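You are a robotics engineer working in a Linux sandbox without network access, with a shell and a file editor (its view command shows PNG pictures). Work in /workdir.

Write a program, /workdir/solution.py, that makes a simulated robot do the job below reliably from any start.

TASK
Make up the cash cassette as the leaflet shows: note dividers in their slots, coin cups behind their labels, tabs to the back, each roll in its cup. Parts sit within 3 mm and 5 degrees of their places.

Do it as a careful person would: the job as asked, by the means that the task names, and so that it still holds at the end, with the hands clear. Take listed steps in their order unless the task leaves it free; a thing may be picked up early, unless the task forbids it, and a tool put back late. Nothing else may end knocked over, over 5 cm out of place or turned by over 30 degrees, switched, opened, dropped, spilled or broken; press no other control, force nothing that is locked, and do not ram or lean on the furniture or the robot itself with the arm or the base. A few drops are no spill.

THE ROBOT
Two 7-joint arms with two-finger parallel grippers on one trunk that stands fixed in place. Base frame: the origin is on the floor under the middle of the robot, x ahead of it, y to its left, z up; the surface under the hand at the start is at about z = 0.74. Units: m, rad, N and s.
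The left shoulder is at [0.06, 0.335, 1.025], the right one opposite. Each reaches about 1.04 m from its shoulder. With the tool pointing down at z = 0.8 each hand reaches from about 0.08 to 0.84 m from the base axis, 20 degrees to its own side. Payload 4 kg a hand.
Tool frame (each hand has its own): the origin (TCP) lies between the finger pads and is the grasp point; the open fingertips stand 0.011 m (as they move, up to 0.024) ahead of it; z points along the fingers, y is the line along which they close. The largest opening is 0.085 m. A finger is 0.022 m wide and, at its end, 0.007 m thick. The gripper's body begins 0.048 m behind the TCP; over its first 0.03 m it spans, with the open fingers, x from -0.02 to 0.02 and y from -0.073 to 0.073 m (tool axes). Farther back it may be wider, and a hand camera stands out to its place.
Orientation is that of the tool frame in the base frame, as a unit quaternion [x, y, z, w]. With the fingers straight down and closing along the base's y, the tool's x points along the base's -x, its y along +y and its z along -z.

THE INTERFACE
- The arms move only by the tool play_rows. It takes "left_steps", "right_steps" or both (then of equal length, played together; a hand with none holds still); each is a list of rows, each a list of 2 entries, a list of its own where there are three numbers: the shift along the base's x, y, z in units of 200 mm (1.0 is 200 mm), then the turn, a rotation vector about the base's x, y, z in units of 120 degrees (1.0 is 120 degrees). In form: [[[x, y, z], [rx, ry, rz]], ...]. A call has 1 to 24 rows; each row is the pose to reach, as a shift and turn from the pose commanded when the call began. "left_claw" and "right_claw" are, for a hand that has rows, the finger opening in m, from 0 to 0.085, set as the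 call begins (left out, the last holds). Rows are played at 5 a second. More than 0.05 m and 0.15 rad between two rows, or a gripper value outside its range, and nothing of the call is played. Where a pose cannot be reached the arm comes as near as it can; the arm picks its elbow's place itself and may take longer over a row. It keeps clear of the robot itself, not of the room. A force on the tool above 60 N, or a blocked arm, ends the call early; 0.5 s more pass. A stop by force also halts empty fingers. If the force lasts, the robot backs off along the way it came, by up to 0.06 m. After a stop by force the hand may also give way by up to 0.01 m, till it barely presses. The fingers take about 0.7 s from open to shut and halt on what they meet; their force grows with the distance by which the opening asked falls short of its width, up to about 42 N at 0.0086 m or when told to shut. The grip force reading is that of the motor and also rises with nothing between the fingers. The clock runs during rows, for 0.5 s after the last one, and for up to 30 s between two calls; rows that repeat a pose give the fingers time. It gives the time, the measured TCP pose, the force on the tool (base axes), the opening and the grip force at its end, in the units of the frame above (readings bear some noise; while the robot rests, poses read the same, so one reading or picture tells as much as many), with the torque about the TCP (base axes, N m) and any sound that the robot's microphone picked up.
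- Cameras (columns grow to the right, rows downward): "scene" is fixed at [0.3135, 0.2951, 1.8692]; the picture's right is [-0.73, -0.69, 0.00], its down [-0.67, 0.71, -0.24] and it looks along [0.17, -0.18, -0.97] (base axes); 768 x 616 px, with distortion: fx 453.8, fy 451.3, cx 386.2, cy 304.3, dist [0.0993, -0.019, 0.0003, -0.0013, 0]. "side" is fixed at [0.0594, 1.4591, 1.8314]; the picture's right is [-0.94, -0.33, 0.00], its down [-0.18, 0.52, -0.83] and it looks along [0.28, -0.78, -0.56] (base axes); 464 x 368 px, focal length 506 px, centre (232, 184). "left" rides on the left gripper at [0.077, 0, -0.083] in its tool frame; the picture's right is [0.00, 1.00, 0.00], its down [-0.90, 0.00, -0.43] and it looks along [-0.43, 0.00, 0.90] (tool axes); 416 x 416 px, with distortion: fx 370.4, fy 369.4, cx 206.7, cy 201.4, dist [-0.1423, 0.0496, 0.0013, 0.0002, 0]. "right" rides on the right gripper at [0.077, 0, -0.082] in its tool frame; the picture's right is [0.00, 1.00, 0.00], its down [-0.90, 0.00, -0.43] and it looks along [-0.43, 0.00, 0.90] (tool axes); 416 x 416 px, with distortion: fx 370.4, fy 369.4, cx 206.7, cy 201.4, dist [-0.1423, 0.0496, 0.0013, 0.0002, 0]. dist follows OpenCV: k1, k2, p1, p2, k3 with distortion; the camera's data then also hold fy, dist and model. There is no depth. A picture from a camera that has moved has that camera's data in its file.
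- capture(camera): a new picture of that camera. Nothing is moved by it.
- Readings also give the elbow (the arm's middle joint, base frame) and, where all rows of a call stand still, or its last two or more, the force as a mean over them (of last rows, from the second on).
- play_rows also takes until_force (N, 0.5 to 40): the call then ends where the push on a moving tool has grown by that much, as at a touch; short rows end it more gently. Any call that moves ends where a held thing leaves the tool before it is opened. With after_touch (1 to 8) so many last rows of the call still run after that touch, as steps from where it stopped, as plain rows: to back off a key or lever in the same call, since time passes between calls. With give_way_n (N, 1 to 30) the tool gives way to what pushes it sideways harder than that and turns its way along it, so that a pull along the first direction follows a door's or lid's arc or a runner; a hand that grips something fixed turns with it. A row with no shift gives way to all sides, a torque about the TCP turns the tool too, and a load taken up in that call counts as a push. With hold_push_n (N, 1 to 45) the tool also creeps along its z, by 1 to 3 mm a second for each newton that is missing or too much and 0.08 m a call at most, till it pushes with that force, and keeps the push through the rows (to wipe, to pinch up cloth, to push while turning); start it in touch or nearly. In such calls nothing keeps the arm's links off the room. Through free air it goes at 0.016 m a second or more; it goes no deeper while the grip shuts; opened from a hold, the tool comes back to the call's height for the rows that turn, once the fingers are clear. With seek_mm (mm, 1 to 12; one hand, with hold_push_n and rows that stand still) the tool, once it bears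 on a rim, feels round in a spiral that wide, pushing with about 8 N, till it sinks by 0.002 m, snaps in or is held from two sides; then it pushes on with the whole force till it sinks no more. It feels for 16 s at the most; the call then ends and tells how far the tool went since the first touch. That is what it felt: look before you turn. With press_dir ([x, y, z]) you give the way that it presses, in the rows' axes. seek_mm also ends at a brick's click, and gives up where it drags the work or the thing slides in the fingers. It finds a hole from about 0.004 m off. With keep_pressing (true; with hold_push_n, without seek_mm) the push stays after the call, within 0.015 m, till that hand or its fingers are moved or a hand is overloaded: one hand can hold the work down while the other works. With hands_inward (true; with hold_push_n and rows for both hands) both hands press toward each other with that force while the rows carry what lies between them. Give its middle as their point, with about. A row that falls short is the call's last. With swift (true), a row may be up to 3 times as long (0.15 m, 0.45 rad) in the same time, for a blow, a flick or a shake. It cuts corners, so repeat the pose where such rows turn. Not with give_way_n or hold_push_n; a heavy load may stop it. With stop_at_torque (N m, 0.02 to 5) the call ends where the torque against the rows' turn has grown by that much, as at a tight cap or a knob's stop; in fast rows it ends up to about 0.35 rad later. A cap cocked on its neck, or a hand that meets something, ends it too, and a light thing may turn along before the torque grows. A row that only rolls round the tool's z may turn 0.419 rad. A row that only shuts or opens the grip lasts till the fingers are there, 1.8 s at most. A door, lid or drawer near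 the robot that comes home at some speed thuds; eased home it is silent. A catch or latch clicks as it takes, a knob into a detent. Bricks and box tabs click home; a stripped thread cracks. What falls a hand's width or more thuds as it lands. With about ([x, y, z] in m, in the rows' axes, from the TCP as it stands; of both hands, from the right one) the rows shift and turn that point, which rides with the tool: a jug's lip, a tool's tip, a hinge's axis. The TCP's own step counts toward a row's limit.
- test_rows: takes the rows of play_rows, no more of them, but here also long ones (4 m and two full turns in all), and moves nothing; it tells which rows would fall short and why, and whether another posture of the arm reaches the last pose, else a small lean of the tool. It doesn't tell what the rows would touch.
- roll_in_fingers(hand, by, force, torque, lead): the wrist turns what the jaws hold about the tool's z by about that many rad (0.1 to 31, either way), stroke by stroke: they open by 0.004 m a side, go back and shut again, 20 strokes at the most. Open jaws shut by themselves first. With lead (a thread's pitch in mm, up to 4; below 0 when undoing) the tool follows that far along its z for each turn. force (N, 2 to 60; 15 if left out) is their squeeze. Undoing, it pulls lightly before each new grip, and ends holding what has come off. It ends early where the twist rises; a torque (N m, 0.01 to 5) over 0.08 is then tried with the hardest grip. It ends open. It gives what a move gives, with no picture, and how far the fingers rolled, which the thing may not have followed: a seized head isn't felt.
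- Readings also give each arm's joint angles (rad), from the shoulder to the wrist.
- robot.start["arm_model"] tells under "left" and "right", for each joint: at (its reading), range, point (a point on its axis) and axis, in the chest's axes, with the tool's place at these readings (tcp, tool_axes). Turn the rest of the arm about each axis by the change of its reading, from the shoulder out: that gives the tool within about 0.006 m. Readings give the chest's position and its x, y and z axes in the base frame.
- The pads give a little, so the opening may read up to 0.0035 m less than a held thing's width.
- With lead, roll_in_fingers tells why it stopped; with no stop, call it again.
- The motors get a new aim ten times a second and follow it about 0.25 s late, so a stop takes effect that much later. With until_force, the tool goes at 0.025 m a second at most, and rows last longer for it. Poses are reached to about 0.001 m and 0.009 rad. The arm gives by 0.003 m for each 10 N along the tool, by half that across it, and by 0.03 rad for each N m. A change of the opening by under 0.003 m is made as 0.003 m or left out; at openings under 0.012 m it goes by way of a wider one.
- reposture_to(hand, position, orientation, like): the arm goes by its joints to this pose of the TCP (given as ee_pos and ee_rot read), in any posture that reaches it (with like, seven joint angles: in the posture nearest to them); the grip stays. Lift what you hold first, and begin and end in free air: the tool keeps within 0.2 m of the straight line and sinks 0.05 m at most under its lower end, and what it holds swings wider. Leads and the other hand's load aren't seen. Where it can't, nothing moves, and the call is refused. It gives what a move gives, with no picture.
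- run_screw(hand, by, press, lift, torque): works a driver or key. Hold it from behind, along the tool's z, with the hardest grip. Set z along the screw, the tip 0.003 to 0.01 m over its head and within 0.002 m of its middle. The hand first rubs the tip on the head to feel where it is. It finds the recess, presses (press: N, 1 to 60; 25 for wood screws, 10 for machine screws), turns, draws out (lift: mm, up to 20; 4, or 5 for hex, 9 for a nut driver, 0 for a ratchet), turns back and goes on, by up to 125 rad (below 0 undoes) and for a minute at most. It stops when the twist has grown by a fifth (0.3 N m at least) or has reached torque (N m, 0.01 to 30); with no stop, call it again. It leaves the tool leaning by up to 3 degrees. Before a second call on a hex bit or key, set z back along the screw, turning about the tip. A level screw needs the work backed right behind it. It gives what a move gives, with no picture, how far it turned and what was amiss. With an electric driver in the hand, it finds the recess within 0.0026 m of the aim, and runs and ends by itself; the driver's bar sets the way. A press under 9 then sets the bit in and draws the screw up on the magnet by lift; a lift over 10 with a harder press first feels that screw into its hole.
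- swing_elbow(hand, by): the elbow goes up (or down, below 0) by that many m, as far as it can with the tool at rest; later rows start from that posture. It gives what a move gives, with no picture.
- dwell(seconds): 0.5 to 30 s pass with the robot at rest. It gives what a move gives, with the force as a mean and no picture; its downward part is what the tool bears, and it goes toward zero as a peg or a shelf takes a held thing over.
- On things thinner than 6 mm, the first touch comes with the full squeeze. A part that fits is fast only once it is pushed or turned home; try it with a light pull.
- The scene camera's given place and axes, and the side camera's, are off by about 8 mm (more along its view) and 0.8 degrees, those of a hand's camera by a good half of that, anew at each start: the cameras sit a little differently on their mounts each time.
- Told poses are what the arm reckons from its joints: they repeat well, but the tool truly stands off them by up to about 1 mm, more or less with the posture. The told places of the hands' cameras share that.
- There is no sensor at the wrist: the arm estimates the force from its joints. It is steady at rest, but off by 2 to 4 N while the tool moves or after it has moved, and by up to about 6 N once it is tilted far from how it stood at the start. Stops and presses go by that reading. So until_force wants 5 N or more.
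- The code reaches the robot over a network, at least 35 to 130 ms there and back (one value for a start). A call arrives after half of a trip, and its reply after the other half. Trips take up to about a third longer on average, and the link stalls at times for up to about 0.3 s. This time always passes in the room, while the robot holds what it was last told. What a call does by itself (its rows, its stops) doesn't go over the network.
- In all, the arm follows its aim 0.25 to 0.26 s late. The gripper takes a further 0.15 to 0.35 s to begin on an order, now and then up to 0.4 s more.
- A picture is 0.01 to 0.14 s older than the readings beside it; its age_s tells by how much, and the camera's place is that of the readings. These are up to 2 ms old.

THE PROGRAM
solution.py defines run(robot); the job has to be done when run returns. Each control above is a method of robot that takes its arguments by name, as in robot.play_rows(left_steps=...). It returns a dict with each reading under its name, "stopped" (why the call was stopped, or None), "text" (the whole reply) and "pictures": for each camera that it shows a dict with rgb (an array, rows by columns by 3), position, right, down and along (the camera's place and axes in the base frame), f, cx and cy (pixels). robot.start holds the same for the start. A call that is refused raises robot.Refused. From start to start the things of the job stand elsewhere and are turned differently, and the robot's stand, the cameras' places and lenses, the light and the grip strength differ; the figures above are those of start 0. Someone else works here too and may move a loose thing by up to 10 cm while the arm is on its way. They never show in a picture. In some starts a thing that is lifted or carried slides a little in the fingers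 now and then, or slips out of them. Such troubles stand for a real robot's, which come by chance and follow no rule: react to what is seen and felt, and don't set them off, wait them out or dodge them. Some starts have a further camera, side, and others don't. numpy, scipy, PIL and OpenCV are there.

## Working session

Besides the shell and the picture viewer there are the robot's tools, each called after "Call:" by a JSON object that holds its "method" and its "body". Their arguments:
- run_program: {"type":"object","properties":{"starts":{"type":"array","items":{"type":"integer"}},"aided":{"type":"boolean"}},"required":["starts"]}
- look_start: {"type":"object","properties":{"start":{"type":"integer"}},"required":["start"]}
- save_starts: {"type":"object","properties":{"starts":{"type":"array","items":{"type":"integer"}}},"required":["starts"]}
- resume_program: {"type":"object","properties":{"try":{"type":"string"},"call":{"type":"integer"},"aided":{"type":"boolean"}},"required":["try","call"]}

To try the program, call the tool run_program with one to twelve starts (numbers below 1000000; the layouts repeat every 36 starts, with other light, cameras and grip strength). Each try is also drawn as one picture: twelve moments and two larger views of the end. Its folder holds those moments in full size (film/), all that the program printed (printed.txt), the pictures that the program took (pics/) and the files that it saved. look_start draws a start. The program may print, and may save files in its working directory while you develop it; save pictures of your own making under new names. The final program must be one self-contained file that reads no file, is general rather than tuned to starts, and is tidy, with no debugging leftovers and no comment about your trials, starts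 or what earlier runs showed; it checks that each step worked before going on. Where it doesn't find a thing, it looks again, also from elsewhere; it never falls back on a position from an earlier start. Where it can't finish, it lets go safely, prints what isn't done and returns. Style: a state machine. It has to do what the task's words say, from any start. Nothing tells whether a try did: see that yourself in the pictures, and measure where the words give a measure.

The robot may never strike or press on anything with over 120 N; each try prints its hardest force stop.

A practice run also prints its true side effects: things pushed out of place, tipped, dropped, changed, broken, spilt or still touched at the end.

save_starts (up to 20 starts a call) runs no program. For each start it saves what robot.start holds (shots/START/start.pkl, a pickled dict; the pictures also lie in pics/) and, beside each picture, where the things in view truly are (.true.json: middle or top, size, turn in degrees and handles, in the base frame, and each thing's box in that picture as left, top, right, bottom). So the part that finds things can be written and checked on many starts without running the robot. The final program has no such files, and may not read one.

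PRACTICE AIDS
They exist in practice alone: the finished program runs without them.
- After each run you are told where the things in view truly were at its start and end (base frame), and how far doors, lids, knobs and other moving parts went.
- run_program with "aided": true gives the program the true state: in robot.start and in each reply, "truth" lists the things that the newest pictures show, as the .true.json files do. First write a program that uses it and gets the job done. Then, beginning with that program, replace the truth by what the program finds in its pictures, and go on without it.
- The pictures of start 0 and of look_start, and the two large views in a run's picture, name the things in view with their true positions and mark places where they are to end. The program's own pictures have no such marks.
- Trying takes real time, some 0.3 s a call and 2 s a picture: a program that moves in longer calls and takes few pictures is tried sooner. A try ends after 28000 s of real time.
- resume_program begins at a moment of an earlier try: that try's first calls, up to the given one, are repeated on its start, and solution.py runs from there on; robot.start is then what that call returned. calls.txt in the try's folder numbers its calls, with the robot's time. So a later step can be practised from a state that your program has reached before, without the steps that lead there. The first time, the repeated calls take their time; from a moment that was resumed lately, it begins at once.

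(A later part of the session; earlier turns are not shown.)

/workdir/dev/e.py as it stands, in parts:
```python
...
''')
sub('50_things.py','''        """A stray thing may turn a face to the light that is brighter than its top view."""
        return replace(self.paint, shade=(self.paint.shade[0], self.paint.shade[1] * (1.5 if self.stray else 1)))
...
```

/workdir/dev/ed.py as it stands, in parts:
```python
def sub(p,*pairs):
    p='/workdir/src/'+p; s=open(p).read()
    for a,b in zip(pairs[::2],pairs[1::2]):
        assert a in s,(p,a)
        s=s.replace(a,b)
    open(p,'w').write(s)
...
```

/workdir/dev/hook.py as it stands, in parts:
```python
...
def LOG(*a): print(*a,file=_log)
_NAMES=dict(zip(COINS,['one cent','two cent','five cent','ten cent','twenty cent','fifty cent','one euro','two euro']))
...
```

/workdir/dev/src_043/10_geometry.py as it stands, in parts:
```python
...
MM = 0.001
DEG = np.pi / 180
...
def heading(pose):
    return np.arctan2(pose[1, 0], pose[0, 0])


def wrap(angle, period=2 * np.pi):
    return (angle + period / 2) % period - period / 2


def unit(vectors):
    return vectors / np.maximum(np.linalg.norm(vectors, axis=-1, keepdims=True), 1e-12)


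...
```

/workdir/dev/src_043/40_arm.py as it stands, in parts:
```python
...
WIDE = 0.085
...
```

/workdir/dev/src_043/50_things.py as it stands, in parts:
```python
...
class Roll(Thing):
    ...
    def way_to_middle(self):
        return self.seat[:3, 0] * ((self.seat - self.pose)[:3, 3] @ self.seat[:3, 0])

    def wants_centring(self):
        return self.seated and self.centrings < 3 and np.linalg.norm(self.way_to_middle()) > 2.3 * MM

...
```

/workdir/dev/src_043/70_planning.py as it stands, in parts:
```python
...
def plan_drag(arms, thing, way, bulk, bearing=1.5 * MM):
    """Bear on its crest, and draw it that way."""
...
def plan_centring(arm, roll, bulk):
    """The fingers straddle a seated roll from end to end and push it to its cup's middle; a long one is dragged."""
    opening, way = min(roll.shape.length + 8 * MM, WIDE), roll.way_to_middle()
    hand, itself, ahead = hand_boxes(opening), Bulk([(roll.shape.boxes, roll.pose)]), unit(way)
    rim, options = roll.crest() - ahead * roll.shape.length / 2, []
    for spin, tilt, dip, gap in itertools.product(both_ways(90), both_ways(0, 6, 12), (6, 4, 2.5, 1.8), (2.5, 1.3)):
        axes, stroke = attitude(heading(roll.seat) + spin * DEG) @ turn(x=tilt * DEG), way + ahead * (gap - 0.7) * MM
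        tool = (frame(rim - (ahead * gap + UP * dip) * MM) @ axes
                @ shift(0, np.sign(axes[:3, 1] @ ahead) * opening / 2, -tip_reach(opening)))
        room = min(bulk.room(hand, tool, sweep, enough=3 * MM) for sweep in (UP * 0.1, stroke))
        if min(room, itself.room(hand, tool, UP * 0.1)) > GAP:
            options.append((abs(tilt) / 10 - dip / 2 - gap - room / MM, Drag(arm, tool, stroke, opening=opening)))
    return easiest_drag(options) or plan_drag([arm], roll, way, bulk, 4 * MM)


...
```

View /workdir/view/a.png

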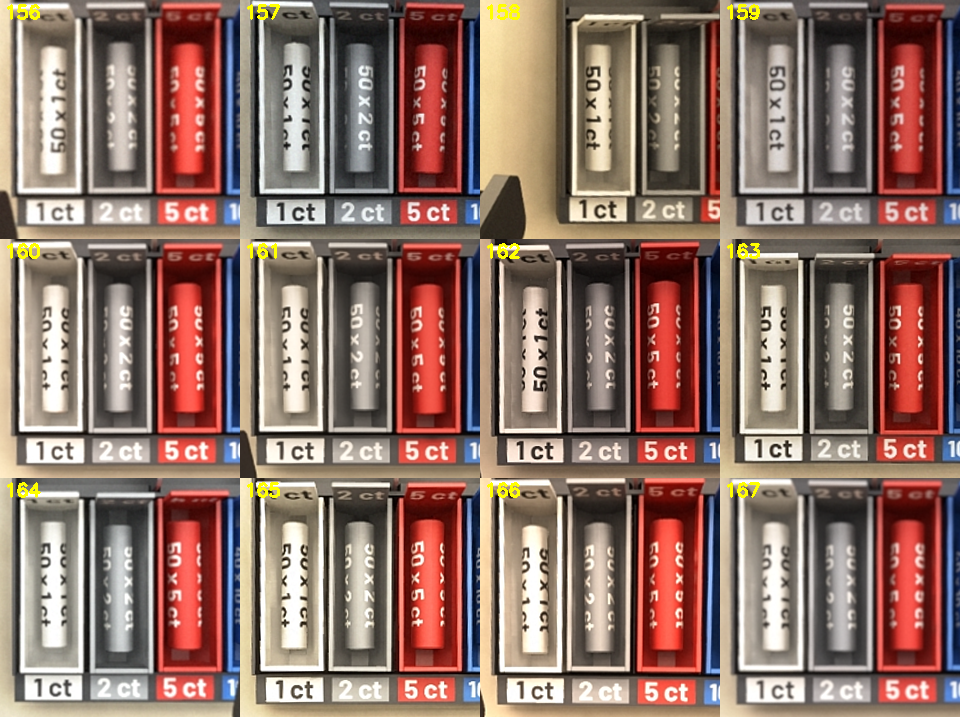

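```bash
cd /workdir/dev && python3 - <<'E'
from ed import *
sub('50_things.py','''        return self.seat[:3, 0] * ((self.seat - self.pose)[:3, 3] @ self.seat[:3, 0])
''','''        """Along its cup or across it, whichever is farther."""
        way = (self.seat - self.pose)[:3, 3]
        return max((axis * (way @ axis) for axis in self.seat[:3, :2].T), key=np.linalg.norm)
''','np.linalg.norm(self.way_to_middle()) > 2.3 * MM','np.linalg.norm((self.seat - self.pose)[:2, 3]) > 2.3 * MM')
sub('70_planning.py','''    """The fingers straddle a seated roll from end to end and push it to its cup's middle; a long one is dragged."""
    opening, way = min(roll.shape.length + 8 * MM, WIDE), roll.way_to_middle()
''','''    """Bring a seated roll to its cup's middle: sideways it is rolled; lengthwise it is straddled, or else dragged."""
    opening, way = min(roll.shape.length + 8 * MM, WIDE), roll.way_to_middle()
    if abs(unit(way) @ roll.seat[:3, 1]) > 0.5:
        return plan_drag([arm], roll, way, bulk)
''')
E
cat > lat.py <<'E'
def _wc(s):
    o=(s.pose-s.seat)[:2,3]/MM if s.seated else np.zeros(2)
    if s.seated:
        T=[t for t in _N['truth'] or [] if t['name']==_NAMES[s.name[:-5]]+' roll']
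        LOG('   OFF',s.name,'c%d'%s.centrings,o,T and (np.array(T[0]['centre'][:2])-s.seat[:2,3])/MM,'yaw %.1f'%wrap(heading(s.pose)/DEG,180))
    return s.seated and s.centrings<3 and (np.linalg.norm(o)>2.3 or (s.centrings==0 and abs(o[1])>max(.7,abs(o[0]))))
Roll.wants_centring=_wc
E
./build.sh /workdir/dev/lat.py
```

```text
2497 solution.py
```

Call:
{"method": "run_program", "body": {"starts": [157,159,161,158], "aided": true}}

```text
start 157: the program ran to its end; ended at 1202 s after 560 calls; force stops 0; side effects: none; picture: runs/044_start157/film.png
truly, at the start (base frame, m): note divider middle [0.785, -0.287, 0.769], turned -113.0 degrees; note divider middle [0.814, -0.3, 0.769], turned -113.0 degrees; note divider middle [0.844, -0.312, 0.769], turned -113.0 degrees; one cent cup middle [0.683, 0.308, 0.767], turned -87.0 degrees; two cent cup middle [0.519, 0.435, 0.767], turned -90.0 degrees; five cent cup middle [0.542, 0.363, 0.767], turned -89.0 degrees; ten cent cup middle [0.547, 0.236, 0.767], turned -85.0 degrees; twenty cent cup middle [0.68, 0.372, 0.767], turned -87.0 degrees; fifty cent cup middle [0.667, 0.452, 0.767], turned -106.0 degrees; one euro cup middle [0.527, 0.301, 0.767], turned -91.0 degrees; two euro cup middle [0.739, 0.231, 0.767], turned -88.0 degrees; one cent roll middle [0.526, -0.332, 0.758], turned -88.0 degrees; two cent roll middle [0.64, -0.377, 0.76], turned -88.0 degrees; five cent roll middle [0.635, -0.228, 0.761], turned -88.0 degrees; ten cent roll middle [0.525, -0.281, 0.76], turned -88.0 degrees; twenty cent roll middle [0.638, -0.328, 0.761], turned -88.0 degrees
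truly, at the end (base frame, m): note divider middle [0.697, -0.088, 0.771], turned -180.0 degrees; note divider middle [0.697, 0.0, 0.771], turned -180.0 degrees; note divider middle [0.697, 0.088, 0.771], turned -180.0 degrees; one cent cup middle [0.559, 0.154, 0.774], turned -90.0 degrees; two cent cup middle [0.558, 0.11, 0.774], turned -90.0 degrees; five cent cup middle [0.557, 0.066, 0.774], turned -90.0 degrees; ten cent cup middle [0.558, 0.022, 0.774], turned -90.0 degrees; twenty cent cup middle [0.558, -0.022, 0.774], turned -90.0 degrees; fifty cent cup middle [0.559, -0.066, 0.774], turned -90.0 degrees; one euro cup middle [0.558, -0.11, 0.774], turned -90.0 degrees; two euro cup middle [0.559, -0.154, 0.774], turned -90.0 degrees; one cent roll middle [0.558, 0.154, 0.759], turned -90.0 degrees; two cent roll middle [0.557, 0.112, 0.76], turned -90.0 degrees; five cent roll middle [0.558, 0.067, 0.762], turned -90.0 degrees; ten cent roll middle [0.558, 0.022, 0.761], turned -89.0 degrees; twenty cent roll middle [0.558, -0.021, 0.762], turned -91.0 degrees
The cassette is made up.
t1202 2ctroll:m; 10ctroll:mc.; 20ctroll:m; 50ctroll:m; 1euroroll:m; 2euroroll:m

start 159: the program ran to its end; ended at 1165 s after 536 calls; force stops 0; side effects: none; picture: runs/044_start159/film.png
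truly, at the start (base frame, m): note divider middle [0.712, -0.312, 0.769], turned -91.0 degrees; note divider middle [0.744, -0.313, 0.769], turned -91.0 degrees; note divider middle [0.776, -0.314, 0.769], turned -91.0 degrees; one cent cup middle [0.63, 0.307, 0.767], turned -97.0 degrees; two cent cup middle [0.467, 0.45, 0.767], turned -70.0 degrees; five cent cup middle [0.469, 0.367, 0.767], turned -86.0 degrees; ten cent cup middle [0.501, 0.228, 0.767], turned -90.0 degrees; twenty cent cup middle [0.63, 0.372, 0.767], turned -87.0 degrees; fifty cent cup middle [0.61, 0.45, 0.767], turned -67.0 degrees; one euro cup middle [0.467, 0.294, 0.767], turned -84.0 degrees; two euro cup middle [0.668, 0.235, 0.767], turned -98.0 degrees; one cent roll middle [0.467, -0.38, 0.758], turned -98.0 degrees; two cent roll middle [0.571, -0.444, 0.76], turned -98.0 degrees; five cent roll middle [0.592, -0.296, 0.761], turned -98.0 degrees; ten cent roll middle [0.474, -0.329, 0.76], turned -98.0 degrees; twenty cent roll middle [0.578, -0.395, 0.761], turned -98.0 degrees
truly, at the end (base frame, m): note divider middle [0.647, -0.087, 0.771], turned -180.0 degrees; note divider middle [0.647, 0.0, 0.771], turned -180.0 degrees; note divider middle [0.646, 0.089, 0.771], turned -180.0 degrees; one cent cup middle [0.508, 0.155, 0.774], turned -90.0 degrees; two cent cup middle [0.508, 0.11, 0.774], turned -90.0 degrees; five cent cup middle [0.508, 0.066, 0.774], turned -90.0 degrees; ten cent cup middle [0.508, 0.022, 0.774], turned -90.0 degrees; twenty cent cup middle [0.508, -0.022, 0.774], turned -90.0 degrees; fifty cent cup middle [0.508, -0.066, 0.774], turned -90.0 degrees; one euro cup middle [0.508, -0.11, 0.774], turned -90.0 degrees; two euro cup middle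 [0.508, -0.154, 0.774], turned -90.0 degrees; one cent roll middle [0.508, 0.154, 0.759], turned -90.0 degrees; two cent roll middle [0.507, 0.11, 0.761], turned -90.0 degrees; five cent roll middle [0.508, 0.066, 0.762], turned -92.0 degrees; ten cent roll middle [0.507, 0.024, 0.761], turned -89.0 degrees; twenty cent roll middle [0.506, -0.022, 0.762], turned -90.0 degrees
The cassette is made up.
t1165 middleD:r; 20ctcup:dr; 10ctroll:m

start 161: the program ran to its end; ended at 1160 s after 547 calls; force stops 0; side effects: none; picture: runs/044_start161/film.png
truly, at the start (base frame, m): note divider middle [0.81, -0.292, 0.769], turned -115.0 degrees; note divider middle [0.839, -0.306, 0.769], turned -115.0 degrees; note divider middle [0.868, -0.319, 0.769], turned -115.0 degrees; one cent cup middle [0.718, 0.293, 0.767], turned -91.0 degrees; two cent cup middle [0.559, 0.463, 0.767], turned -106.0 degrees; five cent cup middle [0.589, 0.386, 0.767], turned -88.0 degrees; ten cent cup middle [0.56, 0.233, 0.767], turned -98.0 degrees; twenty cent cup middle [0.802, 0.358, 0.767], turned -90.0 degrees; fifty cent cup middle [0.708, 0.487, 0.767], turned -66.0 degrees; one euro cup middle [0.579, 0.306, 0.767], turned -89.0 degrees; two euro cup middle [0.744, 0.231, 0.767], turned -89.0 degrees; one cent roll middle [0.563, -0.375, 0.758], turned -85.0 degrees; two cent roll middle [0.678, -0.413, 0.76], turned -85.0 degrees; five cent roll middle [0.665, -0.264, 0.761], turned -85.0 degrees; ten cent roll middle [0.558, -0.324, 0.76], turned -85.0 degrees; twenty cent roll middle [0.674, -0.364, 0.761], turned -85.0 degrees
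truly, at the end (base frame, m): note divider middle [0.747, -0.087, 0.771], turned -180.0 degrees; note divider middle [0.747, 0.001, 0.771], turned -180.0 degrees; note divider middle [0.746, 0.089, 0.771], turned -180.0 degrees; one cent cup middle [0.608, 0.154, 0.774], turned -90.0 degrees; two cent cup middle [0.608, 0.111, 0.774], turned -90.0 degrees; five cent cup middle [0.608, 0.066, 0.774], turned -90.0 degrees; ten cent cup middle [0.608, 0.022, 0.774], turned -90.0 degrees; twenty cent cup middle [0.609, -0.022, 0.774], turned -90.0 degrees; fifty cent cup middle [0.608, -0.066, 0.774], turned -90.0 degrees; one euro cup middle [0.608, -0.11, 0.774], turned -90.0 degrees; two euro cup middle [0.609, -0.154, 0.774], turned -90.0 degrees; one cent roll middle [0.609, 0.155, 0.759], turned -90.0 degrees; two cent roll middle [0.609, 0.11, 0.76], turned -90.0 degrees; five cent roll middle [0.608, 0.067, 0.762], turned -89.0 degrees; ten cent roll middle [0.608, 0.022, 0.761], turned -90.0 degrees; twenty cent roll middle [0.609, -0.021, 0.762], turned -90.0 degrees
The cassette is made up.
t1160 middleD:b; leftD:p; 2ctroll:m; 10ctroll:c.; 20ctroll:m; 1euroroll:m; 2euroroll:m

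start 158: the program ran to its end; ended at 1258 s after 578 calls; force stops 0; side effects: none; picture: runs/044_start158/film.png
truly, at the start (base frame, m): note divider middle [0.696, -0.327, 0.769], turned -59.0 degrees; note divider middle [0.723, -0.31, 0.769], turned -59.0 degrees; note divider middle [0.751, -0.294, 0.769], turned -59.0 degrees; one cent cup middle [0.589, 0.298, 0.767], turned -90.0 degrees; two cent cup middle [0.412, 0.461, 0.767], turned -73.0 degrees; five cent cup middle [0.438, 0.374, 0.767], turned -86.0 degrees; ten cent cup middle [0.42, 0.235, 0.767], turned -88.0 degrees; twenty cent cup middle [0.615, 0.373, 0.767], turned -82.0 degrees; fifty cent cup middle [0.602, 0.478, 0.767], turned 63.0 degrees; one euro cup middle [0.421, 0.31, 0.767], turned -89.0 degrees; two euro cup middle [0.57, 0.223, 0.767], turned -90.0 degrees; one cent roll middle [0.415, -0.354, 0.758], turned -90.0 degrees; two cent roll middle [0.527, -0.402, 0.76], turned -90.0 degrees; five cent roll middle [0.526, -0.252, 0.761], turned -90.0 degrees; ten cent roll middle [0.415, -0.303, 0.76], turned -90.0 degrees; twenty cent roll middle [0.527, -0.352, 0.761], turned -90.0 degrees
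truly, at the end (base frame, m): note divider middle [0.596, -0.088, 0.771], turned 0.0 degrees; note divider middle [0.596, 0.0, 0.771], turned 0.0 degrees; note divider middle [0.596, 0.088, 0.771], turned 0.0 degrees; one cent cup middle [0.458, 0.154, 0.774], turned -90.0 degrees; two cent cup middle [0.458, 0.11, 0.774], turned -90.0 degrees; five cent cup middle [0.459, 0.066, 0.774], turned -90.0 degrees; ten cent cup middle [0.458, 0.022, 0.774], turned -90.0 degrees; twenty cent cup middle [0.459, -0.022, 0.774], turned -90.0 degrees; fifty cent cup middle [0.458, -0.066, 0.774], turned -90.0 degrees; one euro cup middle [0.458, -0.11, 0.774], turned -90.0 degrees; two euro cup middle [0.458, -0.154, 0.774], turned -90.0 degrees; one cent roll middle [0.458, 0.155, 0.759], turned -90.0 degrees; two cent roll middle [0.457, 0.112, 0.76], turned -91.0 degrees; five cent roll middle [0.458, 0.066, 0.762], turned -89.0 degrees; ten cent roll middle [0.458, 0.022, 0.761], turned -90.0 degrees; twenty cent roll middle [0.458, -0.021, 0.762], turned -90.0 degrees
The cassette is made up.
t1258 2eurocup:g; 2ctroll:m; 5ctroll:m; 20ctroll:mm; 50ctroll:m; 1euroroll:m; 2euroroll:m
```

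```bash
cd /workdir && for d in runs/044_*; do echo $d; grep "OFF\|drag>" $d/log.txt | grep -B1 -A1 "drag>" | cut -c1-100 | grep -v "^--"; done
```

```text
runs/044_start157
   OFF 2 ct roll c0 [-0.8 -1. ] [-0.2 -0.9] yaw 0.1
 drag>CHECK #338 cpu0.0 stroke[-0.  2. -0.] bear
   OFF 2 ct roll c1 [-1.   1.5] [-0.6  2.6] yaw 0.2
   OFF 10 ct roll c0 [-0.1 -0.8] [ 0.7 -0.8] yaw 1.2
 drag>CHECK #393 cpu0.0 stroke[-0.   1.6 -0. ] bear
   OFF 10 ct roll c1 [ 0.4 -0.7] [0.8 0.1] yaw 1.1
   OFF 20 ct roll c0 [-0.4 -0.8] [-0.4 -1. ] yaw -1.4
 drag>CHECK #432 cpu0.0 stroke[ 0.   1.5 -0. ] bear
   OFF 20 ct roll c1 [-0.2  0.4] [0.4 1.4] yaw -1.0
   OFF 50 ct roll c0 [ 0.7 -1. ] [] yaw -0.4
 drag>CHECK #465 cpu0.1 stroke[ 0.  2. -0.] bear
   OFF 50 ct roll c1 [ 0.7 -0.2] [] yaw -0.2
   OFF 1 euro roll c0 [-0.6  1. ] [] yaw -0.5
 drag>CHECK #498 cpu0.1 stroke[-0. -2. -0.] bear
   OFF 1 euro roll c1 [-0.7 -1.2] [] yaw -0.3
   OFF 2 euro roll c0 [-0.   0.7] [] yaw -0.1
 drag>CHECK #531 cpu0.1 stroke[-0.  -1.5 -0. ] bear
   OFF 2 euro roll c1 [ 0.  -1.6] [] yaw -0.5
runs/044_start158
   OFF 2 ct roll c0 [-0.8 -2.4] [-0.9 -3.3] yaw -0.5
 drag>CHECK #351 cpu0.1 stroke[0.  4.8 0. ] bear
   OFF 2 ct roll c1 [-1.4  1.7] [-1.1  0.9] yaw -0.3
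   OFF 5 ct roll c0 [ 0.1 -1.1] [ 0.3 -2. ] yaw 1.0
 drag>CHECK #384 cpu0.0 stroke[-0.   2.2  0. ] bear
   OFF 5 ct roll c1 [0.1 0.2] [-0.5 -0.8] yaw 0.7
   OFF 20 ct roll c0 [0.6 1.1] [0.3 0.1] yaw -0.2
 drag>CHECK #439 cpu0.1 stroke[-0.  -2.2 -0. ] bear
   OFF 20 ct roll c1 [-0.  -2.6] [-0.4 -2.9] yaw 0.0
 drag>CHECK #450 cpu0.1 stroke[-0.   5.2  0. ] bear
   OFF 20 ct roll c2 [0.3 0.7] [-0.3  0.2] yaw 0.0
   OFF 50 ct roll c0 [-0.9 -1.5] [] yaw 0.5
 drag>CHECK #483 cpu0.1 stroke[-0.  3.  0.] bear
   OFF 50 ct roll c1 [-0.6 -0.9] [] yaw 0.5
   OFF 1 euro roll c0 [0.3 0.9] [] yaw 0.4
 drag>CHECK #516 cpu0.1 stroke[ 0.  -1.7 -0. ] bear
   OFF 1 euro roll c1 [ 0.4 -1.4] [] yaw 0.4
   OFF 2 euro roll c0 [0.1 1.2] [] yaw -0.1
 drag>CHECK #549 cpu0.1 stroke[-0.  -2.3 -0. ] bear
   OFF 2 euro roll c1 [0.5 0.9] [] yaw 0.0
runs/044_start159
   OFF 10 ct roll c0 [-0.4 -1. ] [-1.3 -0.8] yaw 1.2
 drag>CHECK #419 cpu0.1 stroke[-0.   1.9 -0. ] bear
   OFF 10 ct roll c1 [-0.7  0.6] [-0.8  2.2] yaw 1.3
runs/044_start161
   OFF 2 ct roll c0 [ 0.6 -0.8] [ 0.8 -0.2] yaw 0.4
 drag>CHECK #353 cpu0.0 stroke[-0.   1.6 -0. ] bear
   OFF 2 ct roll c1 [ 0.9 -1.5] [ 0.9 -0.4] yaw 0.2
   OFF 20 ct roll c0 [ 0.7 -1.7] [-0.4 -1.5] yaw 0.3
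 drag>CHECK #436 cpu0.1 stroke[-0.   3.4 -0. ] bear
   OFF 20 ct roll c1 [0.6 1.1] [1.  0.5] yaw 0.4
   OFF 1 euro roll c0 [-1.6 -1.6] [] yaw 0.3
 drag>CHECK #491 cpu0.1 stroke[-0.   3.3 -0. ] bear
   OFF 1 euro roll c1 [-1.2  0.2] [] yaw 0.1
   OFF 2 euro roll c0 [ 0.1 -1.2] [] yaw 0.5
 drag>CHECK #524 cpu0.1 stroke[-0.   2.5  0. ] bear
   OFF 2 euro roll c1 [ 0.2 -2.1] [] yaw 0.2
```

```bash
cd /workdir/dev && python3 - <<'E'
from ed import *
sub('70_planning.py','''        return plan_drag([arm], roll, way, bulk)
    hand''','''        return plan_drag([arm], roll, way * 0.75, bulk)  # it rolls on a little by itself
    hand''')
E
cd /workdir && dev/build.sh final && cp -r src dev/src_045 && cp solution.py dev/solution_final.py && grep -c "LOG\|open(\|pickle\|truth\|imwrite" solution.py; awk 'length>120' solution.py; md5sum solution.py; grep -n "def plan_centring" -A7 solution.py
```

```text
2388 solution.py
0
269e34337c36a7d1da121d66eccd0ada  solution.py
1712:def plan_centring(arm, roll, bulk):
1713-    """Bring a seated roll to its cup's middle: sideways it is rolled; lengthwise it is straddled, or else dragged."""
1714-    opening, way = min(roll.shape.length + 8 * MM, WIDE), roll.way_to_middle()
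1715-    if abs(unit(way) @ roll.seat[:3, 1]) > 0.5:
1716-        return plan_drag([arm], roll, way * 0.75, bulk)  # it rolls on a little by itself
1717-    hand, itself, ahead = hand_boxes(opening), Bulk([(roll.shape.boxes, roll.pose)]), unit(way)
1718-    rim, options = roll.crest() - ahead * roll.shape.length / 2, []
1719-    for spin, tilt, dip, gap in itertools.product(both_ways(90), both_ways(0, 6, 12), (6, 4, 2.5, 1.8), (2.5, 1.3)):
```

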